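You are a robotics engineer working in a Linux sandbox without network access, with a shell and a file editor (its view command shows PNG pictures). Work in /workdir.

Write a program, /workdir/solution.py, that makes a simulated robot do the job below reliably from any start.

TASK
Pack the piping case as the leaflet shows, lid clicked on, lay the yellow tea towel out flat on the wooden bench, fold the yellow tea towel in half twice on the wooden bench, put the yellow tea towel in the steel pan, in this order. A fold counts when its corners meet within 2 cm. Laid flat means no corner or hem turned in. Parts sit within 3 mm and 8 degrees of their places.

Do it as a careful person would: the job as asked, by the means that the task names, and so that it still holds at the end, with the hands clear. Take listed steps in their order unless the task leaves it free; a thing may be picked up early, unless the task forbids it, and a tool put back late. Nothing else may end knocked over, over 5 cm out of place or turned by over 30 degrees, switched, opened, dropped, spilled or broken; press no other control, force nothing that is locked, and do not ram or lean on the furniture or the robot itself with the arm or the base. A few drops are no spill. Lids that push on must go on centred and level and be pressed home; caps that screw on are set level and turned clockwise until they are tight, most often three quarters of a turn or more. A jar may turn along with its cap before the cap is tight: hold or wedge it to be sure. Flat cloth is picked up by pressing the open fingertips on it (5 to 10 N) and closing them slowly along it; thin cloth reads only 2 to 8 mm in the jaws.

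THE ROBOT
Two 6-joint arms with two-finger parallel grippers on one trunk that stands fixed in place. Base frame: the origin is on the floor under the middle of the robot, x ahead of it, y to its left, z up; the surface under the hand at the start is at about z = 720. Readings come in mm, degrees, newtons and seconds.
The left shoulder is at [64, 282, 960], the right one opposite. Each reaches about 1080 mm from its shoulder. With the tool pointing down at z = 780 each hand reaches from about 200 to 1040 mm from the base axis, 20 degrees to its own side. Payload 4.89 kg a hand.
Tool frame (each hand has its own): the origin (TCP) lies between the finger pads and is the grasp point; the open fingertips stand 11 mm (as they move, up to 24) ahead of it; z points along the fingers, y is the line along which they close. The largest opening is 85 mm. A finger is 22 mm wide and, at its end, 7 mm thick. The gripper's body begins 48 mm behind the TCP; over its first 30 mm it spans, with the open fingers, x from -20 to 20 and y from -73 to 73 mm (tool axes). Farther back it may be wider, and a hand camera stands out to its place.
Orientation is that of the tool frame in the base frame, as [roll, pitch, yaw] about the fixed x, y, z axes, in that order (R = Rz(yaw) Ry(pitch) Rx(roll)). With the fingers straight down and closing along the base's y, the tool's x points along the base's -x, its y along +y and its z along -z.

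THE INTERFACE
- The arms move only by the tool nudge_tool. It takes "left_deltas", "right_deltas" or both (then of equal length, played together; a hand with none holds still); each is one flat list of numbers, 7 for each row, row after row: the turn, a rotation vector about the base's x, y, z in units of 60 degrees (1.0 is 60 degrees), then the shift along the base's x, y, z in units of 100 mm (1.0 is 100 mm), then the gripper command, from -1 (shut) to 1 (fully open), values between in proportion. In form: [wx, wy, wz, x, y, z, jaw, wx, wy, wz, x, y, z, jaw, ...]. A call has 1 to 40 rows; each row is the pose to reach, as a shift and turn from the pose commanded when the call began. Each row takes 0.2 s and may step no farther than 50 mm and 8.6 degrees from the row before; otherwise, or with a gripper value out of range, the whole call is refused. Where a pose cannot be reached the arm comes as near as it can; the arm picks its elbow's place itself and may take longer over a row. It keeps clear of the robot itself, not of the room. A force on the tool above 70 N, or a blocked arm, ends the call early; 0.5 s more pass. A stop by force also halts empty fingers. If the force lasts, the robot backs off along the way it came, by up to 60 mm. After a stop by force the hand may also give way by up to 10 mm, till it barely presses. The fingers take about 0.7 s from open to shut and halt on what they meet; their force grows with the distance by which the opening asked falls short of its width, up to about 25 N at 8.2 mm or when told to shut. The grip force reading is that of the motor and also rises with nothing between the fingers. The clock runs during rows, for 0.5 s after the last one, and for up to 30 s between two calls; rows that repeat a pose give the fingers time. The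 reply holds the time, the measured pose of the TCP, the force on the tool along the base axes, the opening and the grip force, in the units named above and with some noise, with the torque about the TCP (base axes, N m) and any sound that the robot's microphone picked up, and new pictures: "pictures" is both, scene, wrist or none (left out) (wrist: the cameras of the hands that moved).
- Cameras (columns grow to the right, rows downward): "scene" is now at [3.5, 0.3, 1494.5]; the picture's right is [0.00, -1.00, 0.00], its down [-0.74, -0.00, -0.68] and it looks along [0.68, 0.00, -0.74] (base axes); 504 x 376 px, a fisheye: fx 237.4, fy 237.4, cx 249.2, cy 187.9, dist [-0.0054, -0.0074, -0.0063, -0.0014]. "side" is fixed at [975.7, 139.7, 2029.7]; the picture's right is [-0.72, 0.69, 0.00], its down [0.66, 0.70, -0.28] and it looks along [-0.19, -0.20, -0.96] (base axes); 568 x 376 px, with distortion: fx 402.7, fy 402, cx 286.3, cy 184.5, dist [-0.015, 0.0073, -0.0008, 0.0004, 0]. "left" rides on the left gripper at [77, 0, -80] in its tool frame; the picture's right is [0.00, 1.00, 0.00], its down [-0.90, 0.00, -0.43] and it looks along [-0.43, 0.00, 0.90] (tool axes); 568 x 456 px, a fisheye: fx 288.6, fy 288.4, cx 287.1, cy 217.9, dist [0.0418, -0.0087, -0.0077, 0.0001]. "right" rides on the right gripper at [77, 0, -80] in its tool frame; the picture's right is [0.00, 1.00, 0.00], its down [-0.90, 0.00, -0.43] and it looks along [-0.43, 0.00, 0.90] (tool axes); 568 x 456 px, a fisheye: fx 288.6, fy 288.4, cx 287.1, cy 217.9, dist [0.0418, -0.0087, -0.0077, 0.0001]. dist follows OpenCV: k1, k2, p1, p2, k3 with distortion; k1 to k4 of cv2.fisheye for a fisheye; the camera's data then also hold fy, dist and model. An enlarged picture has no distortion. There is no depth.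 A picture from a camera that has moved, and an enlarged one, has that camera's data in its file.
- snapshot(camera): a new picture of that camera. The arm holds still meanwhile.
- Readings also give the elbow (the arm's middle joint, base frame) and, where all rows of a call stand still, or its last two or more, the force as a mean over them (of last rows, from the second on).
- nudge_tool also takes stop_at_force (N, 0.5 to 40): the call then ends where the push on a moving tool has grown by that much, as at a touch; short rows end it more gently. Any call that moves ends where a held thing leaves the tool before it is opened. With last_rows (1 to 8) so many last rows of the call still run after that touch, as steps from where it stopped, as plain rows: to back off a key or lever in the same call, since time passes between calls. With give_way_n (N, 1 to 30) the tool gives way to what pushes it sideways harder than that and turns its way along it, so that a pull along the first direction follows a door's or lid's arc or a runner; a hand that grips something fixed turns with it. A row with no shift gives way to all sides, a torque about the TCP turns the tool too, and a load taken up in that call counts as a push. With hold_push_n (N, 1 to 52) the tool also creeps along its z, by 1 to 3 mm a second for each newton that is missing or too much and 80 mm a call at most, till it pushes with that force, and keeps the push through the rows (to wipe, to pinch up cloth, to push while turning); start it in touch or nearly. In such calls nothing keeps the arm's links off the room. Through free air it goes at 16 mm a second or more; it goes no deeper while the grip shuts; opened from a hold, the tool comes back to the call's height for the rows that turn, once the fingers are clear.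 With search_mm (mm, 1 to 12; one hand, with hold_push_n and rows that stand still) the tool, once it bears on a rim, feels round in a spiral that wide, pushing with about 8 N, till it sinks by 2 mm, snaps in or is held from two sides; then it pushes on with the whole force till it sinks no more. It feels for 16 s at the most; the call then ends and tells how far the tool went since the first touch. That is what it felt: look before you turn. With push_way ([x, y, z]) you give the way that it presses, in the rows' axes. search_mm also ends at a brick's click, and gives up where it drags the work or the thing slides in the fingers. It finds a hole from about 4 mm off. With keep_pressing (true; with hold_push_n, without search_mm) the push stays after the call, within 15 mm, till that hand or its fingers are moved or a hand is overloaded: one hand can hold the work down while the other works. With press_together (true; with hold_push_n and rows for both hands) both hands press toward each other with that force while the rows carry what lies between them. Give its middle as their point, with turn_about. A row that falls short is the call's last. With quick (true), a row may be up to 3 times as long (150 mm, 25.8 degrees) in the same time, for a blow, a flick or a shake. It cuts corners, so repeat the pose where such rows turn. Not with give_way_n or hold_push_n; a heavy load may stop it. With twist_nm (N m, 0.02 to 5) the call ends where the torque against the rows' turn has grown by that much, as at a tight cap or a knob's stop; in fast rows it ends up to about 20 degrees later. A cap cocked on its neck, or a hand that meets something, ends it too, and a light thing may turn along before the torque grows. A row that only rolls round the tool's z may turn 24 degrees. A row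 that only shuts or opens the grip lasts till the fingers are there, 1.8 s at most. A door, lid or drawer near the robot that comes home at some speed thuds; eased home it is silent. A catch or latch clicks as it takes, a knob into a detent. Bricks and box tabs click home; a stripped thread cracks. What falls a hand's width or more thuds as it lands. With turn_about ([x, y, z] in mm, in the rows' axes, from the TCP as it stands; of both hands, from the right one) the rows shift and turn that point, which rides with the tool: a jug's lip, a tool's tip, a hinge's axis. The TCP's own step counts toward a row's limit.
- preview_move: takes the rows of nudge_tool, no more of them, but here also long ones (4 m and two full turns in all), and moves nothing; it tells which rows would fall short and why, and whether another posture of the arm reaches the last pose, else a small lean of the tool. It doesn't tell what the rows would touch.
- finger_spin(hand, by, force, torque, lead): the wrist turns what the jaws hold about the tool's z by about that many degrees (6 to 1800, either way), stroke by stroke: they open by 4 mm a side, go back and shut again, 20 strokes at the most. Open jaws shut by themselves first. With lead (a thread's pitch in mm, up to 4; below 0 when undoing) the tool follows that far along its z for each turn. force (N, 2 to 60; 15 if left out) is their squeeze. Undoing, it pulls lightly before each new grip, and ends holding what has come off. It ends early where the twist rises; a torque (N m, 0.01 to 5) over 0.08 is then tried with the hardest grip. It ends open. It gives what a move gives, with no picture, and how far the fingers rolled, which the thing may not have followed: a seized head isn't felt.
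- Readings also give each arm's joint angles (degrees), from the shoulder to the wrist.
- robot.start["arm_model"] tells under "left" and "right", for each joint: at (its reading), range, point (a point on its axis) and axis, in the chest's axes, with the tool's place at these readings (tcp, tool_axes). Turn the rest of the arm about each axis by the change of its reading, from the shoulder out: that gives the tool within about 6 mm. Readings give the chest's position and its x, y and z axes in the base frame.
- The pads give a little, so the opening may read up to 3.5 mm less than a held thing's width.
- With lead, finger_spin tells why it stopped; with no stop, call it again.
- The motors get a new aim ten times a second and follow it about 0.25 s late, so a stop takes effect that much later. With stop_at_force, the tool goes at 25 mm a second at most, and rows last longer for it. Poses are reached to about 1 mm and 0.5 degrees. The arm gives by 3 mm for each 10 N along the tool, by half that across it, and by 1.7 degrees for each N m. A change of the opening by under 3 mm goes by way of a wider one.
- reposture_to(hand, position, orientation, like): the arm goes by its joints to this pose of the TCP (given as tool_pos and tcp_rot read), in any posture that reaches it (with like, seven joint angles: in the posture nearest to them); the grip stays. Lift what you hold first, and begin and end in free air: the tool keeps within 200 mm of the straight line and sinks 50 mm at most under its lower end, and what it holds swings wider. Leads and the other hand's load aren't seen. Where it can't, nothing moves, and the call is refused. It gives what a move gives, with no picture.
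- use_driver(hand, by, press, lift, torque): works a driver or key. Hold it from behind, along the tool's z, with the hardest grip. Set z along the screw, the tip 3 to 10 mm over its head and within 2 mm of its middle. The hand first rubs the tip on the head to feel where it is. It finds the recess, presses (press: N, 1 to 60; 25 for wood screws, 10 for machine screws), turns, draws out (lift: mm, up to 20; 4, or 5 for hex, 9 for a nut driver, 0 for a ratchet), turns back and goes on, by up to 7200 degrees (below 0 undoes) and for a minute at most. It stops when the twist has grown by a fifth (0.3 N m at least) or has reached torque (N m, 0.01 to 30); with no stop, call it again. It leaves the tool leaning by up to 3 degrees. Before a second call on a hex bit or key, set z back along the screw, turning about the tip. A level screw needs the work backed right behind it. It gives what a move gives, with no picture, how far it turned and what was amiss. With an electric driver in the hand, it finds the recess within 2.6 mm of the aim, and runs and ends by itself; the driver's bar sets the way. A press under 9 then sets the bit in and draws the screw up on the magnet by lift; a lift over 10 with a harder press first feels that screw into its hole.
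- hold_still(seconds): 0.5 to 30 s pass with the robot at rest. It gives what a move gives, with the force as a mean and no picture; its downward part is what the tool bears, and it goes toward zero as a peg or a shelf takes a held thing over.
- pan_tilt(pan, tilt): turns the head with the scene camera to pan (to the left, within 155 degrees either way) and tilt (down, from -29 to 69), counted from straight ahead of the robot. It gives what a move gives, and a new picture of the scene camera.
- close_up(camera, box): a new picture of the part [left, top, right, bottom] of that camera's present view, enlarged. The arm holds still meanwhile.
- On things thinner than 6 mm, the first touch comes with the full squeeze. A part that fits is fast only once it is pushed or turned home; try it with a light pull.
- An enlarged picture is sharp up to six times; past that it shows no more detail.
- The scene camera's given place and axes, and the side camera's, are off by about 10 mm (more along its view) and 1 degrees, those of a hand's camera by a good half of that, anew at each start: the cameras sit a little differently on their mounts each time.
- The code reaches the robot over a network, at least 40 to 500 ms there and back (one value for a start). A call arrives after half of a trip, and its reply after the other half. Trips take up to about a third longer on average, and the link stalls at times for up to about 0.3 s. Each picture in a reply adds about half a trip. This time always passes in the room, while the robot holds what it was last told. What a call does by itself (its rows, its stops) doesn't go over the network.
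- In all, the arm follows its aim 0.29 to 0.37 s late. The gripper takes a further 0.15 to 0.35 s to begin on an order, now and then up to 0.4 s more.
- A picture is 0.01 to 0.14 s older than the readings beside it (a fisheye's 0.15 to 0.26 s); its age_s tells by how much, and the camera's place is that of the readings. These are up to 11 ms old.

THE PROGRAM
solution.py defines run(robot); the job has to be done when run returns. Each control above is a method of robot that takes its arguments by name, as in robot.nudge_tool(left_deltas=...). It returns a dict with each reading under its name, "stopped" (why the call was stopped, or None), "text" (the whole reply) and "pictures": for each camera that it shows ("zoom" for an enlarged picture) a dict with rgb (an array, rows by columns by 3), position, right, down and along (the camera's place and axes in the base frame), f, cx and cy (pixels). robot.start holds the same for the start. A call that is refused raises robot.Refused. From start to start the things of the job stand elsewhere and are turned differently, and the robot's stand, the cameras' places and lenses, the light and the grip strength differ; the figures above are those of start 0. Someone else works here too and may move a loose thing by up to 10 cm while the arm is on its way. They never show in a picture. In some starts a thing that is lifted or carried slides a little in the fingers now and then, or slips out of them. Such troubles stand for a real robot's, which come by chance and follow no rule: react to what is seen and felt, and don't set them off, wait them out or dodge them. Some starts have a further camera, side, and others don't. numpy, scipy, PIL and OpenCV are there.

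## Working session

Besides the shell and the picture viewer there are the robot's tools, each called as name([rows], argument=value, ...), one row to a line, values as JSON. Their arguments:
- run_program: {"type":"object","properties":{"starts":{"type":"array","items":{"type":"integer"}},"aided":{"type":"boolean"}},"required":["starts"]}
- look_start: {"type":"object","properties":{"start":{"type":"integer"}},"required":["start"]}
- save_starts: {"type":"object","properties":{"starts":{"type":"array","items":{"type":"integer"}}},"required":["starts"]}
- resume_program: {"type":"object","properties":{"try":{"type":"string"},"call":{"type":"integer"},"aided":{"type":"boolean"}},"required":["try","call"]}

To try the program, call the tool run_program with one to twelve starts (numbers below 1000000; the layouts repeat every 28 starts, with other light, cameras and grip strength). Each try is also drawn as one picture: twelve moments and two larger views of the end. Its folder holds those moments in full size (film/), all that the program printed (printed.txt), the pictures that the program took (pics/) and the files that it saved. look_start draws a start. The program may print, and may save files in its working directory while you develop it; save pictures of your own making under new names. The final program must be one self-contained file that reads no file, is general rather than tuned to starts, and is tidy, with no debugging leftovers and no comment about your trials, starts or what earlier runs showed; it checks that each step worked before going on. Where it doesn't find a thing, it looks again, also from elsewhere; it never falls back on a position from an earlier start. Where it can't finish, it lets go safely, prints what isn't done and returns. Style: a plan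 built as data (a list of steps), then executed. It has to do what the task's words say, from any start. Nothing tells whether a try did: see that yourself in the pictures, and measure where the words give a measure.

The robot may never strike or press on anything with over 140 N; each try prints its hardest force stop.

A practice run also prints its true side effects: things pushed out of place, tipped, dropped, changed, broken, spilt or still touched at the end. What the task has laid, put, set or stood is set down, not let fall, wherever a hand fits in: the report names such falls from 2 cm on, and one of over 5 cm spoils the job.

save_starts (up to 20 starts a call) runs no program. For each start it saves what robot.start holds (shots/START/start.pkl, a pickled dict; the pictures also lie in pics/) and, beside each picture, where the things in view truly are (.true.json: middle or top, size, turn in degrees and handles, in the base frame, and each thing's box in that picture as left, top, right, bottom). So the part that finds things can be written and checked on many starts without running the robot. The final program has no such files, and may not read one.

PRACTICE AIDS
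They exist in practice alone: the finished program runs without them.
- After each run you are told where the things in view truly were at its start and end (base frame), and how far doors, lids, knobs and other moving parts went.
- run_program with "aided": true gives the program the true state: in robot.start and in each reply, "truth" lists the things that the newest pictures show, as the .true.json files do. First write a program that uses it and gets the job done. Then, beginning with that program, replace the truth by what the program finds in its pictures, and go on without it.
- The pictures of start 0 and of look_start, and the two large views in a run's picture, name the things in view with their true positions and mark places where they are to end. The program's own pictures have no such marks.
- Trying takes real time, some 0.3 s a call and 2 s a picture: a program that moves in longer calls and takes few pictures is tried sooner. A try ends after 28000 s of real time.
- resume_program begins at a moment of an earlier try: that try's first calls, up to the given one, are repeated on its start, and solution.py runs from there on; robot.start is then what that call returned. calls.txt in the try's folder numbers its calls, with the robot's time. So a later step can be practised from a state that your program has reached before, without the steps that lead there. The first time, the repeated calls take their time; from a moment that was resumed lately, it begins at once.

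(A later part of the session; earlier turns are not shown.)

run_program(starts=[28,29,31,39,41,43,45,47,48,53], aided=true)

```text
start 28: the program ran to its end; ended at 594 s after 290 calls; force stops 0; side effects: none; picture: runs/023_start28/film.png
truly, at the start (base frame, mm): piping case middle [588.0, 245.0, 736.0], turned -90.0 degrees; red piping tip middle [707.0, 393.0, 741.0], turned -164.0 degrees; orange piping tip middle [564.0, 24.0, 741.0], turned -38.0 degrees; yellow piping tip middle [498.0, 287.0, 741.0], turned 143.0 degrees; green piping tip middle [792.0, 435.0, 741.0], turned -49.0 degrees; teal piping tip middle [606.0, 85.0, 741.0], turned -19.0 degrees; blue piping tip middle [749.0, 293.0, 749.0], turned 7.0 degrees; purple piping tip middle [741.0, 67.0, 741.0], turned 118.0 degrees; pink piping tip middle [758.0, 413.0, 730.0], turned -162.0 degrees; brown piping tip middle [534.0, 405.0, 741.0], turned 171.0 degrees; case lid middle [848.0, 245.0, 769.0], turned -90.0 degrees; yellow tea towel middle [749.0, -59.0, 742.0], its own corners [[742.0, -10.0, 721.0], [664.0, -95.0, 721.0], [774.0, -170.0, 721.0], [873.0, 30.0, 721.0]], 29% lying open; wooden bench top [821.0, -90.0, 720.0], turned 90.0 degrees; towel pan top [668.0, -402.0, 724.0], turned -80.0 degrees; black pastry board middle [788.0, 245.0, 724.0], turned -90.0 degrees; steel pan middle [668.0, -402.0, 740.0], turned -80.0 degrees
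truly, at the end (base frame, mm): piping case middle [589.0, 248.0, 736.0], turned -90.0 degrees; red piping tip middle [564.0, 305.0, 755.0], turned 126.0 degrees; orange piping tip middle [564.0, 267.0, 755.0], turned -67.0 degrees; yellow piping tip middle [565.0, 230.0, 755.0], turned -156.0 degrees; green piping tip middle [565.0, 191.0, 755.0], turned -15.0 degrees; teal piping tip middle [613.0, 325.0, 755.0], turned 57.0 degrees; blue piping tip middle [613.0, 287.0, 755.0], turned 67.0 degrees; purple piping tip middle [613.0, 248.0, 755.0], turned 139.0 degrees; pink piping tip middle [612.0, 210.0, 755.0], turned -147.0 degrees; brown piping tip middle [612.0, 172.0, 755.0], turned 95.0 degrees; case lid middle [589.0, 248.0, 768.0], turned -90.0 degrees; yellow tea towel middle [651.0, -145.0, 741.0], its own corners [[640.0, -123.0, 772.0], [547.0, -155.0, 721.0], [603.0, -138.0, 721.0], [867.0, -109.0, 721.0]], 31% lying open; wooden bench top [821.0, -90.0, 720.0], turned 90.0 degrees; towel pan top [668.0, -402.0, 724.0], turned -80.0 degrees
Could not lay the towel out flat: the towel does not lie flat.
Not done: lay the towel out flat; fold the towel in half; fold the towel in half again; put the towel in the pan.

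start 29: the program ran to its end; ended at 1336 s after 583 calls; force stops 0; side effects: none; picture: runs/023_start29/film.png
truly, at the start (base frame, mm): piping case middle [688.0, 295.0, 736.0], turned -90.0 degrees; red piping tip middle [744.0, 501.0, 741.0], turned 113.0 degrees; orange piping tip middle [851.0, 262.0, 749.0], turned -52.0 degrees; yellow piping tip middle [591.0, 269.0, 741.0], turned -37.0 degrees; green piping tip middle [617.0, 426.0, 741.0], turned -109.0 degrees; teal piping tip middle [841.0, 463.0, 730.0], turned 1.0 degrees; blue piping tip middle [837.0, 87.0, 741.0], turned 131.0 degrees; purple piping tip middle [793.0, 253.0, 749.0], turned -4.0 degrees; pink piping tip middle [874.0, 479.0, 741.0], turned 1.0 degrees; brown piping tip middle [918.0, 135.0, 741.0], turned 120.0 degrees; case lid middle [945.0, 299.0, 769.0], turned -91.0 degrees; yellow tea towel middle [789.0, -35.0, 743.0], its own corners [[791.0, 10.0, 721.0], [702.0, -68.0, 727.0], [752.0, -187.0, 721.0], [912.0, 63.0, 721.0]], 29% lying open; wooden bench top [921.0, -40.0, 720.0], turned 90.0 degrees; towel pan top [863.0, -425.0, 724.0], turned -86.0 degrees; steel pan middle [863.0, -425.0, 740.0], turned -86.0 degrees
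truly, at the end (base frame, mm): piping case middle [690.0, 295.0, 736.0], turned -89.0 degrees; red piping tip middle [744.0, 501.0, 741.0], turned 113.0 degrees; orange piping tip middle [851.0, 262.0, 749.0], turned -52.0 degrees; yellow piping tip middle [591.0, 269.0, 741.0], turned -37.0 degrees; green piping tip middle [617.0, 426.0, 741.0], turned -109.0 degrees; teal piping tip middle [713.0, 372.0, 755.0], turned -165.0 degrees; blue piping tip middle [714.0, 333.0, 755.0], turned 140.0 degrees; purple piping tip middle [714.0, 296.0, 755.0], turned 58.0 degrees; pink piping tip middle [715.0, 258.0, 755.0], turned 58.0 degrees; brown piping tip middle [715.0, 219.0, 755.0], turned 79.0 degrees; case lid middle [945.0, 299.0, 769.0], turned -91.0 degrees; yellow tea towel middle [789.0, -35.0, 743.0], its own corners [[791.0, 10.0, 721.0], [702.0, -68.0, 727.0], [752.0, -187.0, 721.0], [912.0, 63.0, 721.0]], 29% lying open; wooden bench top [921.0, -40.0, 720.0], turned 90.0 degrees; towel pan top [863.0, -425.0, 724.0], turned -86.0 degrees
Could not put the teal tip on its peg: the teal tip is not on its peg.
Not done: put the teal tip on its peg; put the green tip on its peg; put the yellow tip on its peg; put the orange tip on its peg; put the red tip on its peg; click the lid on; lay the towel out flat; fold the towel in half; fold the towel in half again; put the towel in the pan.

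start 31: the program ran to its end; ended at 1927 s after 752 calls; force stops 0; side effects: none; picture: runs/023_start31/film.png
truly, at the start (base frame, mm): piping case middle [624.0, 390.0, 736.0], turned 94.0 degrees; red piping tip middle [603.0, 199.0, 741.0], turned -92.0 degrees; orange piping tip middle [1031.0, 299.0, 741.0], turned -3.0 degrees; yellow piping tip middle [846.0, 155.0, 741.0], turned 17.0 degrees; green piping tip middle [695.0, 251.0, 741.0], turned 116.0 degrees; teal piping tip middle [879.0, 86.0, 741.0], turned 132.0 degrees; blue piping tip middle [766.0, 318.0, 749.0], turned -93.0 degrees; purple piping tip middle [650.0, 240.0, 741.0], turned 100.0 degrees; pink piping tip middle [691.0, 121.0, 741.0], turned 13.0 degrees; brown piping tip middle [873.0, 486.0, 741.0], turned 176.0 degrees; case lid middle [898.0, 295.0, 769.0], turned -90.0 degrees; yellow tea towel middle [777.0, -94.0, 740.0], its own corners [[779.0, -46.0, 721.0], [684.0, -122.0, 721.0], [707.0, -151.0, 779.0], [908.0, -18.0, 721.0]], 26% lying open; wooden bench top [870.0, -40.0, 720.0], turned 90.0 degrees; towel pan top [688.0, -323.0, 724.0], turned -85.0 degrees; black pastry board middle [838.0, 295.0, 724.0], turned -90.0 degrees; steel pan middle [688.0, -323.0, 740.0], turned -85.0 degrees
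truly, at the end (base frame, mm): piping case middle [626.0, 393.0, 736.0], turned 94.0 degrees; red piping tip middle [654.0, 339.0, 755.0], turned -11.0 degrees; orange piping tip middle [652.0, 376.0, 755.0], turned -86.0 degrees; yellow piping tip middle [649.0, 414.0, 755.0], turned 41.0 degrees; green piping tip middle [647.0, 452.0, 755.0], turned 179.0 degrees; teal piping tip middle [607.0, 316.0, 755.0], turned 79.0 degrees; blue piping tip middle [605.0, 354.0, 755.0], turned -20.0 degrees; purple piping tip middle [603.0, 391.0, 755.0], turned 59.0 degrees; pink piping tip middle [600.0, 429.0, 755.0], turned -27.0 degrees; brown piping tip middle [597.0, 468.0, 755.0], turned -135.0 degrees; case lid middle [626.0, 393.0, 768.0], turned -86.0 degrees; yellow tea towel middle [698.0, 1.0, 733.0], its own corners [[531.0, -88.0, 724.0], [670.0, 215.0, 722.0], [653.0, 24.0, 721.0], [706.0, -181.0, 721.0]], 45% lying open; wooden bench top [870.0, -40.0, 720.0], turned 90.0 degrees; towel pan top [690.0, -332.0, 724.0], turned -87.0 degrees
Could not put the towel in the pan: the hands have no way to take the towel.
Could not lay the towel out flat: a pose was out of reach.
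Not done: lay the towel out flat; fold the towel in half; fold the towel in half again; put the towel in the pan.

start 39: the program ran to its end; ended at 333 s after 164 calls; force stops 0; side effects: none; picture: runs/023_start39/film.png
truly, at the start (base frame, mm): piping case middle [513.0, 188.0, 736.0], turned -97.0 degrees; red piping tip middle [672.0, -23.0, 741.0], turned -20.0 degrees; orange piping tip middle [731.0, -5.0, 741.0], turned 54.0 degrees; yellow piping tip middle [619.0, 376.0, 741.0], turned 46.0 degrees; green piping tip middle [717.0, 343.0, 741.0], turned 160.0 degrees; blue piping tip middle [690.0, 214.0, 749.0], turned -159.0 degrees; purple piping tip middle [597.0, 18.0, 741.0], turned -71.0 degrees; pink piping tip middle [535.0, 347.0, 741.0], turned 74.0 degrees; brown piping tip middle [636.0, 133.0, 749.0], turned -153.0 degrees; case lid middle [798.0, 195.0, 769.0], turned -90.0 degrees; yellow tea towel middle [736.0, -108.0, 743.0], its own corners [[729.0, -58.0, 721.0], [646.0, -151.0, 721.0], [735.0, -236.0, 721.0], [865.0, -39.0, 721.0]], 29% lying open; wooden bench top [771.0, -140.0, 720.0], turned 90.0 degrees; towel pan top [754.0, -489.0, 724.0], turned -67.0 degrees; black pastry board middle [738.0, 195.0, 724.0], turned -90.0 degrees; steel pan middle [754.0, -489.0, 740.0], turned -67.0 degrees
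truly, at the end (base frame, mm): piping case middle [514.0, 188.0, 736.0], turned -98.0 degrees; red piping tip middle [672.0, -23.0, 741.0], turned -20.0 degrees; orange piping tip middle [731.0, -5.0, 741.0], turned 54.0 degrees; yellow piping tip middle [619.0, 376.0, 741.0], turned 46.0 degrees; green piping tip middle [717.0, 343.0, 741.0], turned 160.0 degrees; teal piping tip middle [781.0, -212.0, 747.0], turned -144.0 degrees; blue piping tip middle [543.0, 223.0, 755.0], turned -127.0 degrees; purple piping tip middle [537.0, 185.0, 755.0], turned -117.0 degrees; pink piping tip middle [532.0, 147.0, 755.0], turned 3.0 degrees; brown piping tip middle [527.0, 109.0, 755.0], turned 152.0 degrees; case lid middle [798.0, 195.0, 769.0], turned -90.0 degrees; yellow tea towel middle [615.0, -229.0, 742.0], its own corners [[582.0, -173.0, 721.0], [469.0, -278.0, 724.0], [638.0, -159.0, 724.0], [780.0, -178.0, 722.0]], 31% lying open; wooden bench top [771.0, -140.0, 720.0], turned 90.0 degrees; towel pan top [754.0, -489.0, 724.0], turned -67.0 degrees; steel pan middle [754.0, -489.0, 740.0], turned -67.0 degrees; piping case leaflet middle [993.0, 25.0, 853.0], turned -90.0 degrees
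CRASH

start 41: the program ran to its end; ended at 652 s after 335 calls; force stops 0; side effects: none; picture: runs/023_start41/film.png
truly, at the start (base frame, mm): piping case middle [551.0, 223.0, 736.0], turned -90.0 degrees; red piping tip middle [757.0, 361.0, 741.0], turned 2.0 degrees; orange piping tip middle [826.0, 347.0, 741.0], turned -91.0 degrees; yellow piping tip middle [762.0, 127.0, 749.0], turned -27.0 degrees; green piping tip middle [697.0, -25.0, 741.0], turned 30.0 degrees; teal piping tip middle [679.0, 133.0, 749.0], turned 14.0 degrees; blue piping tip middle [736.0, 350.0, 730.0], turned 66.0 degrees; purple piping tip middle [693.0, 370.0, 741.0], turned 104.0 degrees; pink piping tip middle [827.0, 39.0, 741.0], turned 30.0 degrees; brown piping tip middle [694.0, 210.0, 749.0], turned -112.0 degrees; case lid middle [848.0, 195.0, 769.0], turned -90.0 degrees; yellow tea towel middle [781.0, -97.0, 744.0], its own corners [[773.0, -56.0, 722.0], [696.0, -143.0, 722.0], [718.0, -148.0, 773.0], [906.0, -2.0, 721.0]], 25% lying open; wooden bench top [821.0, -140.0, 720.0], turned 90.0 degrees; towel pan top [787.0, -484.0, 724.0], turned -76.0 degrees; black pastry board middle [788.0, 195.0, 724.0], turned -90.0 degrees; steel pan middle [787.0, -484.0, 740.0], turned -76.0 degrees
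truly, at the end (base frame, mm): piping case middle [552.0, 222.0, 736.0], turned -89.0 degrees; red piping tip middle [910.0, 379.0, 741.0], turned -28.0 degrees; orange piping tip middle [763.0, 406.0, 741.0], turned -92.0 degrees; yellow piping tip middle [762.0, 127.0, 749.0], turned -27.0 degrees; green piping tip middle [697.0, -25.0, 741.0], turned 30.0 degrees; teal piping tip middle [679.0, 133.0, 749.0], turned 14.0 degrees; blue piping tip middle [727.0, 354.0, 730.0], turned 80.0 degrees; purple piping tip middle [576.0, 223.0, 755.0], turned 167.0 degrees; pink piping tip middle [577.0, 184.0, 755.0], turned 4.0 degrees; brown piping tip middle [577.0, 146.0, 755.0], turned -150.0 degrees; case lid middle [848.0, 195.0, 769.0], turned -90.0 degrees; yellow tea towel middle [781.0, -97.0, 744.0], its own corners [[773.0, -56.0, 722.0], [696.0, -143.0, 722.0], [718.0, -148.0, 773.0], [906.0, -2.0, 721.0]], 25% lying open; wooden bench top [821.0, -140.0, 720.0], turned 90.0 degrees; towel pan top [787.0, -484.0, 724.0], turned -76.0 degrees
Could not put the blue tip on its peg: the blue tip is not on its peg.
Not done: put the blue tip on its peg; put the teal tip on its peg; put the green tip on its peg; put the yellow tip on its peg; put the orange tip on its peg; put the red tip on its peg; click the lid on; lay the towel out flat; fold the towel in half; fold the towel in half again; put the towel in the pan.

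start 43: the program ran to its end; ended at 403 s after 181 calls; force stops 0; side effects: none; picture: runs/023_start43/film.png
truly, at the start (base frame, mm): piping case middle [588.0, 345.0, 736.0], turned -90.0 degrees; red piping tip middle [644.0, 565.0, 741.0], turned -88.0 degrees; orange piping tip middle [575.0, 172.0, 741.0], turned -176.0 degrees; yellow piping tip middle [650.0, 150.0, 741.0], turned -87.0 degrees; teal piping tip middle [696.0, 477.0, 741.0], turned 50.0 degrees; blue piping tip middle [577.0, 495.0, 741.0], turned -84.0 degrees; purple piping tip middle [692.0, 400.0, 749.0], turned -59.0 degrees; pink piping tip middle [884.0, 287.0, 749.0], turned -117.0 degrees; brown piping tip middle [742.0, 528.0, 741.0], turned 69.0 degrees; case lid middle [849.0, 425.0, 769.0], turned 104.0 degrees; yellow tea towel middle [745.0, 63.0, 744.0], its own corners [[720.0, 100.0, 722.0], [669.0, 11.0, 742.0], [715.0, -3.0, 746.0], [849.0, 156.0, 721.0]], 26% lying open; wooden bench top [821.0, 10.0, 720.0], turned 90.0 degrees; towel pan top [751.0, -329.0, 724.0], turned -94.0 degrees; black pastry board middle [788.0, 345.0, 724.0], turned -90.0 degrees
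truly, at the end (base frame, mm): piping case middle [588.0, 346.0, 736.0], turned -90.0 degrees; red piping tip middle [644.0, 565.0, 741.0], turned -88.0 degrees; orange piping tip middle [575.0, 172.0, 741.0], turned -176.0 degrees; yellow piping tip middle [650.0, 150.0, 741.0], turned -87.0 degrees; green piping tip middle [800.0, 128.0, 741.0], turned 65.0 degrees; teal piping tip middle [613.0, 422.0, 755.0], turned 22.0 degrees; blue piping tip middle [612.0, 384.0, 755.0], turned -29.0 degrees; purple piping tip middle [612.0, 346.0, 755.0], turned 11.0 degrees; pink piping tip middle [612.0, 308.0, 755.0], turned -141.0 degrees; brown piping tip middle [613.0, 270.0, 755.0], turned 105.0 degrees; case lid middle [849.0, 425.0, 769.0], turned 104.0 degrees; yellow tea towel middle [667.0, -67.0, 738.0], its own corners [[788.0, -123.0, 721.0], [546.0, -8.0, 721.0], [511.0, -119.0, 740.0], [863.0, -106.0, 721.0]], 29% lying open; wooden bench top [821.0, 10.0, 720.0], turned 90.0 degrees; towel pan top [751.0, -329.0, 724.0], turned -94.0 degrees; steel pan middle [751.0, -329.0, 740.0], turned -94.0 degrees
CRASH

start 45: the program ran to its end; ended at 716 s after 329 calls; force stops 0; side effects: none; picture: runs/023_start45/film.png
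truly, at the start (base frame, mm): piping case middle [488.0, 245.0, 736.0], turned -90.0 degrees; red piping tip middle [456.0, 413.0, 741.0], turned 38.0 degrees; orange piping tip middle [612.0, 118.0, 741.0], turned 6.0 degrees; yellow piping tip middle [572.0, 55.0, 741.0], turned -74.0 degrees; green piping tip middle [747.0, 24.0, 743.0], turned -29.0 degrees; teal piping tip middle [398.0, 272.0, 741.0], turned -172.0 degrees; blue piping tip middle [681.0, 411.0, 730.0], turned 178.0 degrees; purple piping tip middle [640.0, 288.0, 749.0], turned 127.0 degrees; pink piping tip middle [736.0, 417.0, 741.0], turned -120.0 degrees; brown piping tip middle [665.0, 85.0, 730.0], turned 13.0 degrees; case lid middle [748.0, 245.0, 769.0], turned -90.0 degrees; yellow tea towel middle [653.0, -103.0, 742.0], its own corners [[619.0, -69.0, 721.0], [590.0, -180.0, 735.0], [631.0, -177.0, 760.0], [741.0, 26.0, 721.0]], 27% lying open; wooden bench top [720.0, -90.0, 720.0], turned 90.0 degrees; towel pan top [558.0, -378.0, 724.0], turned -88.0 degrees; black pastry board middle [688.0, 245.0, 724.0], turned -90.0 degrees; steel pan middle [558.0, -378.0, 740.0], turned -88.0 degrees
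truly, at the end (base frame, mm): piping case middle [747.0, 245.0, 744.0], turned -89.0 degrees; red piping tip middle [723.0, 301.0, 763.0], turned 95.0 degrees; orange piping tip middle [723.0, 263.0, 763.0], turned 27.0 degrees; yellow piping tip middle [724.0, 226.0, 763.0], turned -112.0 degrees; green piping tip middle [724.0, 188.0, 763.0], turned 17.0 degrees; teal piping tip middle [770.0, 321.0, 763.0], turned -111.0 degrees; blue piping tip middle [770.0, 283.0, 763.0], turned 52.0 degrees; purple piping tip middle [771.0, 245.0, 763.0], turned 67.0 degrees; pink piping tip middle [771.0, 207.0, 763.0], turned -74.0 degrees; brown piping tip middle [772.0, 169.0, 763.0], turned 6.0 degrees; case lid middle [747.0, 245.0, 776.0], turned -89.0 degrees; yellow tea towel middle [653.0, -103.0, 742.0], its own corners [[619.0, -69.0, 721.0], [590.0, -180.0, 734.0], [631.0, -177.0, 760.0], [741.0, 26.0, 722.0]], 27% lying open; wooden bench top [720.0, -90.0, 720.0], turned 90.0 degrees; towel pan top [558.0, -378.0, 724.0], turned -88.0 degrees; black pastry board middle [688.0, 245.0, 724.0], turned -90.0 degrees; piping case leaflet middle [929.0, -53.0, 853.0], turned -91.0 degrees
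CRASH

start 47: the program ran to its end; ended at 1384 s after 555 calls; force stops 0; side effects: none; picture: runs/023_start47/film.png
truly, at the start (base frame, mm): piping case middle [588.0, 245.0, 736.0], turned -90.0 degrees; red piping tip middle [583.0, 425.0, 741.0], turned -11.0 degrees; orange piping tip middle [678.0, 255.0, 749.0], turned -138.0 degrees; yellow piping tip middle [765.0, 394.0, 741.0], turned 145.0 degrees; green piping tip middle [764.0, 243.0, 749.0], turned 26.0 degrees; teal piping tip middle [693.0, 335.0, 749.0], turned 90.0 degrees; blue piping tip middle [498.0, 211.0, 741.0], turned -161.0 degrees; purple piping tip middle [740.0, 315.0, 749.0], turned -136.0 degrees; pink piping tip middle [805.0, 444.0, 741.0], turned 141.0 degrees; brown piping tip middle [739.0, 81.0, 730.0], turned 175.0 degrees; case lid middle [848.0, 245.0, 769.0], turned -90.0 degrees; yellow tea towel middle [694.0, -105.0, 743.0], its own corners [[701.0, -60.0, 721.0], [602.0, -109.0, 738.0], [620.0, -178.0, 758.0], [836.0, -53.0, 721.0]], 26% lying open; wooden bench top [821.0, -90.0, 720.0], turned 90.0 degrees; towel pan top [681.0, -470.0, 724.0], turned -107.0 degrees; black pastry board middle [788.0, 245.0, 724.0], turned -90.0 degrees
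truly, at the end (base frame, mm): piping case middle [659.0, 256.0, 736.0], turned -60.0 degrees; red piping tip middle [610.0, 293.0, 755.0], turned 73.0 degrees; orange piping tip middle [629.0, 260.0, 755.0], turned -50.0 degrees; yellow piping tip middle [648.0, 228.0, 755.0], turned 100.0 degrees; green piping tip middle [668.0, 195.0, 755.0], turned 6.0 degrees; teal piping tip middle [642.0, 334.0, 755.0], turned 180.0 degrees; blue piping tip middle [661.0, 301.0, 755.0], turned -177.0 degrees; purple piping tip middle [680.0, 268.0, 755.0], turned -178.0 degrees; pink piping tip middle [699.0, 235.0, 755.0], turned 97.0 degrees; brown piping tip middle [719.0, 203.0, 755.0], turned -136.0 degrees; case lid middle [659.0, 256.0, 768.0], turned -60.0 degrees; yellow tea towel middle [585.0, -119.0, 741.0], its own corners [[571.0, -64.0, 754.0], [603.0, -180.0, 721.0], [661.0, 22.0, 731.0], [605.0, -90.0, 721.0]], 24% lying open; wooden bench top [821.0, -90.0, 720.0], turned 90.0 degrees; towel pan top [681.0, -470.0, 724.0], turned -107.0 degrees
Could not lay the towel out flat: the towel does not lie flat.
Not done: lay the towel out flat; fold the towel in half; fold the towel in half again; put the towel in the pan.

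start 48: the program ran to its end; ended at 98 s after 44 calls; force stops 0; side effects: none; picture: runs/023_start48/film.png
truly, at the start (base frame, mm): piping case middle [636.0, 426.0, 736.0], turned -91.0 degrees; red piping tip middle [1021.0, 499.0, 741.0], turned 31.0 degrees; orange piping tip middle [776.0, 705.0, 741.0], turned 170.0 degrees; yellow piping tip middle [784.0, 576.0, 749.0], turned -99.0 degrees; green piping tip middle [726.0, 280.0, 741.0], turned -35.0 degrees; teal piping tip middle [874.0, 656.0, 741.0], turned -98.0 degrees; blue piping tip middle [535.0, 409.0, 741.0], turned 93.0 degrees; purple piping tip middle [790.0, 457.0, 749.0], turned 40.0 degrees; pink piping tip middle [722.0, 549.0, 749.0], turned 85.0 degrees; brown piping tip middle [885.0, 283.0, 741.0], turned 81.0 degrees; case lid middle [882.0, 419.0, 769.0], turned 93.0 degrees; yellow tea towel middle [822.0, 116.0, 742.0], its own corners [[811.0, 160.0, 721.0], [740.0, 66.0, 731.0], [775.0, 43.0, 731.0], [937.0, 218.0, 723.0]], 25% lying open; wooden bench top [870.0, 160.0, 720.0], turned 90.0 degrees; towel pan top [804.0, -209.0, 724.0], turned -112.0 degrees
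truly, at the end (base frame, mm): piping case middle [636.0, 426.0, 736.0], turned -91.0 degrees; red piping tip middle [1021.0, 499.0, 741.0], turned 31.0 degrees; orange piping tip middle [776.0, 705.0, 741.0], turned 170.0 degrees; yellow piping tip middle [784.0, 576.0, 749.0], turned -99.0 degrees; green piping tip middle [726.0, 280.0, 741.0], turned -35.0 degrees; teal piping tip middle [874.0, 656.0, 741.0], turned -98.0 degrees; blue piping tip middle [535.0, 409.0, 741.0], turned 93.0 degrees; purple piping tip middle [790.0, 457.0, 749.0], turned 40.0 degrees; pink piping tip middle [722.0, 549.0, 749.0], turned 85.0 degrees; brown piping tip middle [885.0, 283.0, 741.0], turned 81.0 degrees; case lid middle [882.0, 419.0, 769.0], turned 93.0 degrees; yellow tea towel middle [822.0, 116.0, 742.0], its own corners [[811.0, 160.0, 721.0], [740.0, 66.0, 731.0], [775.0, 43.0, 731.0], [937.0, 218.0, 723.0]], 25% lying open; wooden bench top [870.0, 160.0, 720.0], turned 90.0 degrees; towel pan top [804.0, -209.0, 724.0], turned -112.0 degrees
Could not find the things of the job: the case, its lid, the leaflet, the towel and the pan were not all found.
Not done: find the things of the job; put the brown tip on its peg; put the pink tip on its peg; put the purple tip on its peg; put the blue tip on its peg; put the teal tip on its peg; put the green tip on its peg; put the yellow tip on its peg; put the orange tip on its peg; put the red tip on its peg; click the lid on; lay the towel out flat; fold the towel in half; fold the towel in half again; put the towel in the pan.

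start 53: the program ran to its end; ended at 262 s after 128 calls; force stops 0; side effects: none; picture: runs/023_start53/film.png
truly, at the start (base frame, mm): piping case middle [475.0, 453.0, 736.0], turned -81.0 degrees; red piping tip middle [527.0, 660.0, 741.0], turned 124.0 degrees; orange piping tip middle [606.0, 417.0, 749.0], turned -84.0 degrees; yellow piping tip middle [616.0, 532.0, 749.0], turned -115.0 degrees; green piping tip middle [647.0, 475.0, 749.0], turned -63.0 degrees; teal piping tip middle [513.0, 604.0, 741.0], turned 75.0 degrees; blue piping tip middle [698.0, 626.0, 741.0], turned -3.0 degrees; purple piping tip middle [634.0, 259.0, 741.0], turned 164.0 degrees; pink piping tip middle [781.0, 256.0, 741.0], turned 107.0 degrees; brown piping tip middle [628.0, 585.0, 741.0], turned 141.0 degrees; case lid middle [748.0, 445.0, 769.0], turned -90.0 degrees; yellow tea towel middle [650.0, 132.0, 743.0], its own corners [[653.0, 179.0, 721.0], [560.0, 88.0, 721.0], [599.0, 26.0, 732.0], [794.0, 207.0, 721.0]], 27% lying open; wooden bench top [721.0, 110.0, 720.0], turned 90.0 degrees; towel pan top [613.0, -229.0, 724.0], turned -65.0 degrees; black pastry board middle [688.0, 445.0, 724.0], turned -90.0 degrees; steel pan middle [613.0, -229.0, 740.0], turned -65.0 degrees
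truly, at the end (base frame, mm): piping case middle [473.0, 454.0, 736.0], turned -81.0 degrees; red piping tip middle [527.0, 660.0, 741.0], turned 124.0 degrees; orange piping tip middle [606.0, 417.0, 749.0], turned -84.0 degrees; yellow piping tip middle [616.0, 532.0, 749.0], turned -115.0 degrees; green piping tip middle [647.0, 475.0, 749.0], turned -63.0 degrees; teal piping tip middle [513.0, 604.0, 741.0], turned 75.0 degrees; blue piping tip middle [698.0, 626.0, 741.0], turned -3.0 degrees; purple piping tip middle [634.0, 259.0, 741.0], turned 164.0 degrees; pink piping tip middle [503.0, 421.0, 755.0], turned 58.0 degrees; brown piping tip middle [509.0, 383.0, 755.0], turned 127.0 degrees; case lid middle [748.0, 445.0, 769.0], turned -90.0 degrees; yellow tea towel middle [578.0, 49.0, 739.0], its own corners [[524.0, 102.0, 726.0], [512.0, 66.0, 721.0], [468.0, 48.0, 721.0], [703.0, 63.0, 721.0]], 24% lying open; wooden bench top [721.0, 110.0, 720.0], turned 90.0 degrees; towel pan top [613.0, -229.0, 724.0], turned -65.0 degrees; piping case leaflet middle [927.0, 124.0, 853.0], turned -92.0 degrees; steel pan middle [613.0, -229.0, 740.0], turned -65.0 degrees
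CRASH
```

```bash
cd /workdir; tail -8 /tmp/mon.txt | cut -c1-160; pkill -f "seq 1 40"; for s in 39 43 45 53; do echo "--- $s"; grep -A30 Traceback runs/023_start$s/log.txt | tail -7 | cut -c1-200; done; for s in 28 29 31 39 41 43 45 47 48 53; do echo "--- $s"; grep "MISSED\|TROUBLE\|FAILED" runs/023_start$s/log.txt | cut -c1-110 | uniq -c | head -14; done
```

```text
root      2677  0.2  0.0      0     0 ?        I    Dec22   0:50 [kdamond.0]
0.02 0.02 0.04 1/126 6663
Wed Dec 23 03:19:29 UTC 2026
USER       PID %CPU %MEM    VSZ   RSS TTY      STAT START   TIME COMMAND
root         1  0.2  0.3  66404 13960 ?        S<Ll Dec22   1:19 /process_api --firecracker-init --addr 0.0.0.0:2024 --max-ws-buffer-size 32768 --bloc
root      2677  0.2  0.0      0     0 ?        I    Dec22   0:51 [kdamond.0]
0.00 0.01 0.03 2/125 6669
--- 39
    search()
    ~~~~~~^^
  File "solution.py", line 2542, in uncover
    (hand,) = self.lift_by_corner(cloth, lambda hand: [Scheme(0.0, {}, corner_hang(hand), lay, []) for lay in lays], 520.0).pinches
    ^^^^^^^
ValueError: not enough values to unpack (expected 1, got 0)

--- 43
    search()
    ~~~~~~^^
  File "solution.py", line 2542, in uncover
    (hand,) = self.lift_by_corner(cloth, lambda hand: [Scheme(0.0, {}, corner_hang(hand), lay, []) for lay in lays], 520.0).pinches
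    ^^^^^^^
ValueError: not enough values to unpack (expected 1, got 0)

--- 45
    self.find_tips(views)
    ~~~~~~~~~~~~~~^^^^^^^
  File "solution.py", line 1316, in find_tips
    for quality, _, mismatches in found]).reshape(-1, len(names))
                                          ~~~~~~~^^^^^^^^^^^^^^^^
ValueError: cannot reshape array of size 0 into shape (0)

--- 53
    search()
    ~~~~~~^^
  File "solution.py", line 2542, in uncover
    (hand,) = self.lift_by_corner(cloth, lambda hand: [Scheme(0.0, {}, corner_hang(hand), lay, []) for lay in lays], 520.0).pinches
    ^^^^^^^
ValueError: not enough values to unpack (expected 1, got 0)

--- 28
     10 TROUBLE Displaced('the towel is not where it was')
      1 FAILED Failed('the towel does not lie flat')
--- 29
      1 MISSED Missed('the teal tip is not on its peg')
      9 MISSED Missed('the teal tip is not where it was')
      1 FAILED Failed('the teal tip is not on its peg')
--- 31
      1 MISSED Missed('the orange tip has moved')
      1 FAILED Unreachable('the hands have no way to take the towel')
      2 TROUBLE Missed("the towel's next corner is not in sight")
      1 FAILED Blocked('a pose was out of reach')
--- 39
--- 41
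      9 MISSED Blocked('stopped in row 8 (left hand): the arm was blocked (forearm on something outside); the commande
      1 FAILED Failed('the blue tip is not on its peg')
--- 43
--- 45
      1 MISSED Blocked('there is no way to the brown peg')
      1 MISSED Missed('the green tip is not where it was')
      1 MISSED Missed('the lid has not clicked home')
--- 47
      1 TROUBLE Displaced('the towel is not where it was')
      1 TROUBLE Missed('the towel is not in sight')
      1 TROUBLE Dropped('the towel has left the fingers')
      1 TROUBLE Blocked('a pose was out of reach')
      1 TROUBLE Displaced('the towel is not where it was')
      1 FAILED Failed('the towel does not lie flat')
--- 48
      1 FAILED Failed('the case, its lid, the leaflet, the towel and the pan were not all found')
--- 53
      1 MISSED Missed('the pink tip is not on its peg')
```

```bash
cd /workdir
for s in 28 29 31 39 41 43 45 47 48 53; do grep "^#" runs/023_start$s/log.txt | tail -1 | cut -c1-24; done; awk '/===== lay the towel/{f=1} f' runs/023_start31/log.txt | grep -v "^#" | cut -c1-270 | sed 's/np.float64//g' | head -70
```

```text
#290 t594 r974 nudge  r1
#583 t1336 r1947 nudge  
#752 t1927 r4185 nudge  
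#164 t333 r638 nudge  r6
#335 t652 r1037 nudge  l
#181 t402 r776 nudge  l6
#329 t0 r1196 snaps left
#555 t1384 r2798 nudge  
#44 t98 r170 nudge  l22 
#128 t262 r461 nudge  l6
===== lay the towel out flat
TRUTH watch open 0.26 top 783.0 corners [[779, -46, 721], [684, -122, 721], [707, -151, 779], [908, -18, 721]] d01,32,03,12,02,13 [122, 248, 132, 69, 140, 247]
FLAT? [179. 184. 208. 218.] [48.5 26.6 14.3 14.4] 48.5 0.275 -4 1.0
HEMS [([822, -190], -55, (2.8)), ([880, -131], -30, (4.8)), ([906, -24], 31, (1.4)), ([758, 10], 93, (2.3)), ([693, -42], 157, (4.8)), ([688, -125], -159, (4.6)), ([723, -207], -125, (1.0))] 0
CORNERS [([723, -207], -125, (1.0)), ([906, -24], 31, (1.4)), ([758, 10], 93, (2.3)), ([822, -190], -55, (2.8)), ([693, -42], 157, (4.8)), ([688, -125], -159, (4.6)), ([880, -131], -30, (4.8))]
  plan 40 40 []
  plan 40 40 [68, 67, 101, 70]
SCHEME 67 {'right': ([873, -44, 721], 31)} [102. 160.] -90  130.0 {'r': [0, 0, 0, 0, 0, 12, 24, 24, 24, 24, 12, 0, 0, 0]}
  shift [0. 2. 0.] 2.1 39
TRUTH watch open 0.3 top 864.0 corners [[587, -72, 735], [557, 54, 723], [628, 38, 734], [622, -313, 863]] d01,32,03,12,02,13 [130, 374, 275, 74, 117, 398]
ENDS [([142, 86], (1.4)), ([37, -53], (0.6)), ([97, -103], (2.4))]
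  plan 756 391 [74, 76, 274, 282]
SCHEME 74 {'left': ([576, 47, 721], 94)} [21. 48.] 0 edge 45.0 {'r': [0, 0, 0, 0, 0, 0, 0, 0, 12, 12, 12], 'l': [0, 0, 0, 0, 0, 0, 0, 0, 0, 0, 0]}
  shift [2. 6. 0.] 2.0 40
  span 435 expected 429
TRUTH watch open 0.44 top 779.0 corners [[617, -2, 722], [733, 242, 729], [559, 100, 721], [741, -188, 721]] d01,32,03,12,02,13 [270, 341, 224, 225, 117, 430]
NEXT left [([264, -160], (2.1), 385), ([15, 91], (0.4), 238), ([74, -17], (5.4), 276), ([183, -152], (14.7), 375), ([194, -197], (1.5), 418)]
  plan 220 169 [141, 154, 155, 156]
SCHEME 141 {'right': ([600, 96, 721], 173)} [414.  32.] -180  22.0 {'l': [0, 0, 0, 12, 24, 36, 36, 36, 12, 0, 0, 0], 'r': [10, 12, 12, 12, 24, 36, 36, 36, 12, 0, 0, 0]}
  shift [-6.  2.  0.] 1.9 39
  span 225 expected 251
TRUTH watch open 0.65 top 771.0 corners [[790, 128, 721], [542, 106, 721], [533, -146, 733], [894, -72, 721]] d01,32,03,12,02,13 [249, 369, 225, 252, 376, 394]
FLAT? [242. 249. 336. 392.] [-3.5 21.3 42.6 -7.9] 42.6 0.691 14 1.0
HEMS [([535, -144], -132, (1.4)), ([906, -107], -54, (2.2)), ([843, 133], 62, (1.3)), ([564, 126], 118, (2.8))] 0
CORNERS [([535, -144], -132, (1.4)), ([843, 133], 62, (1.3)), ([906, -107], -54, (2.2)), ([564, 126], 118, (2.8))]
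  plan 40 40 [61, 63, 62, 64]
SCHEME 61 {'left': ([565, -109, 721], -132)} [118. -40.] 90  130.0 {'l': [0, 0, 0, 0, 12, 12, 12, 24, 24, 12, 0, 0, 0, 0]}
  shift [-2. -4.  0.] 2.3 43
TRUTH watch open 0.43 top 874.0 corners [[745, -79, 750], [619, 112, 722], [659, 358, 872], [638, 103, 721]] d01,32,03,12,02,13 [231, 297, 213, 291, 462, 21]
ENDS [([-4, -111], (1.9)), ([238, 111], (2.6)), ([53, 51], (2.9))]
  plan 756 391 [74, 76, 291, 290]
SCHEME 74 {'right': ([714, -58, 721], -34)} [21. 48.] 0 edge 45.0 {'l': [0, 0, 0, 0, 0, 0, 0, 0, 0, 0, 0], 'r': [0, 0, 0, 0, 0, 0, 0, 0, 12, 12, 12]}
  shift [ 4. -4.  0.] 2.0 48
  span 448 expected 429
TRUTH watch open 0.49 top 790.0 corners [[773, -219, 760], [573, 76, 729], [769, 272, 787], [580, -56, 721]] d01,32,03,12,02,13 [358, 384, 256, 283, 492, 132]
NEXT left [([279, -253], (1.5), 484), ([24, 66], (0.8), 248), ([32, -65], (0.6), 342), ([233, -252], (3.7), 478)]
  plan 220 169 [111, 125, 126, 126]
SCHEME 111 {'right': ([608, 71, 721], 174)} [414.  32.] -180  22.0 {'l': [0, 12, 12, 12, 24, 36, 36, 36, 12, 0, 0, 0], 'r': [0, 0, 0, 0, 12, 36, 36, 36, 12, 0, 0, 0]}
  shift [-4.  0.  0.] 1.8 37
  span 221 expected 251
TRUTH watch open 0.63 top 752.0 corners [[942, -136, 721], [550, -142, 722], [547, 139, 721], [862, -68, 722]] d01,32,03,12,02,13 [392, 377, 105, 281, 481, 321]
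FLAT? [279. 285. 354. 366.] [ 8.2 11.2 87.7  3. ] 87.7 0.657 40 1.0
HEMS [([939, -133], -40, (0.4)), ([929, 42], 38, (0.9)), ([555, 139], 114, (8.9)), ([549, -135], -146, (3.6))] 0
CORNERS [([939, -133], -40, (0.4)), ([929, 42], 38, (0.9)), ([555, 139], 114, (8.9)), ([549, -135], -146, (3.6))]
  plan 40 40 [64, 64, 98, 69]
SCHEME 64 {'right': ([910, -109, 721], -40)} [102. 168.] -90  130.0 {'r': [0, 0, 0, 0, 12, 24, 24, 24, 12, 0, 0, 0]}
  shift [ 2. -2.  0.] 1.9 39
TRUTH watch open 0.39 top 870.0 corners [[626, -301, 870], [590, -30, 727], [592, 182, 736], [751, -86, 723]] d01,32,03,12,02,13 [309, 312, 289, 212, 502, 171]
ENDS [([166, 58], (0.8)), ([-57, -34], (0.8)), ([56, -113], (2.3))]
  plan 756 391 [74, 76, 48, 49]
SCHEME 48 {'left': ([595, 148, 721], 92)} [21. 48.] 0 edge 115.0 {'r': [0, 0, 0, 0, 0, 0, 0, 0, 0, 0], 'l': [0, 0, 0, 0, 0, 0, 0, 0, 0, 0]}
  shift [0. 4. 0.] 1.7 40
  span 479 expected 429
TRUTH watch open 0.39 top 844.0 corners [[659, -225, 731], [554, 71, 729], [704, 278, 838], [580, -48, 721]] d01,32,03,12,02,13 [314, 368, 194, 278, 516, 122]
NEXT left [([114, -238], (2.6), 491), ([216, 306], (5.2), 144), ([4, 61], (0.5), 259), ([33, -59], (0.4), 341)]
  plan 220 169 [123, 137, 141, 141]
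SCHEME 123 {'right': ([588, 72, 721], -178)} [414.  32.] -180  22.0 {'l': [0, 0, 0, 12, 24, 36, 36, 36, 12, 0, 0, 0], 'r': [0, 0, 0, 0, 12, 36, 36, 36, 12, 0, 0, 0]}
  shift [-4.  0.  0.] 1.9 37
  span 266 expected 251
TRUTH watch open 0.94 top 741.0 corners [[949, -192, 722], [540, -149, 721], [547, 143, 721], [948, 122, 734]] d01,32,03,12,02,13 [411, 402, 314, 292, 523, 490]
FLAT? [292. 316. 395. 400.] [ 3.3  9.4 -1.5 -5.7] 9.4 0.986 13 1.0
HEMS [([944, -191], -47, (0.5)), ([960, 124], 43, (0.9)), ([554, 143], 128, (1.9)), ([544, -148], -149, (3.2))] 1
  plan 63 63 [27, 45, 56, 56]
SCHEME 27 {'left': ([932, 98, 721], 43), 'right': ([918, -163, 721], -47)} [21. 24.] 0 edge 7.0 {'l': [10, 12, 0, 0, 0, 0, 0, 0, 0, 0, 0], 'r': [0, 0, 0, 0, 0, 0, 0, 0, 0, 0, 0]}
  shift [-4.  6.  0.] 1.9 37
  shift [12. 14.  0.] 2.3 38
  span 255 expected 251
TRUTH watch open 0.95 top 745.0 corners [[954, -166, 745], [551, -181, 726], [539, 136, 721], [948, 130, 721]] d01,32,03,12,02,13 [404, 409, 297, 317, 514, 504]
FLAT? [293. 311. 398. 407.] [ 5.1 -6.2  3.4  6.3] 6.3 0.99 18 1.0
===== fold the towel in half
```

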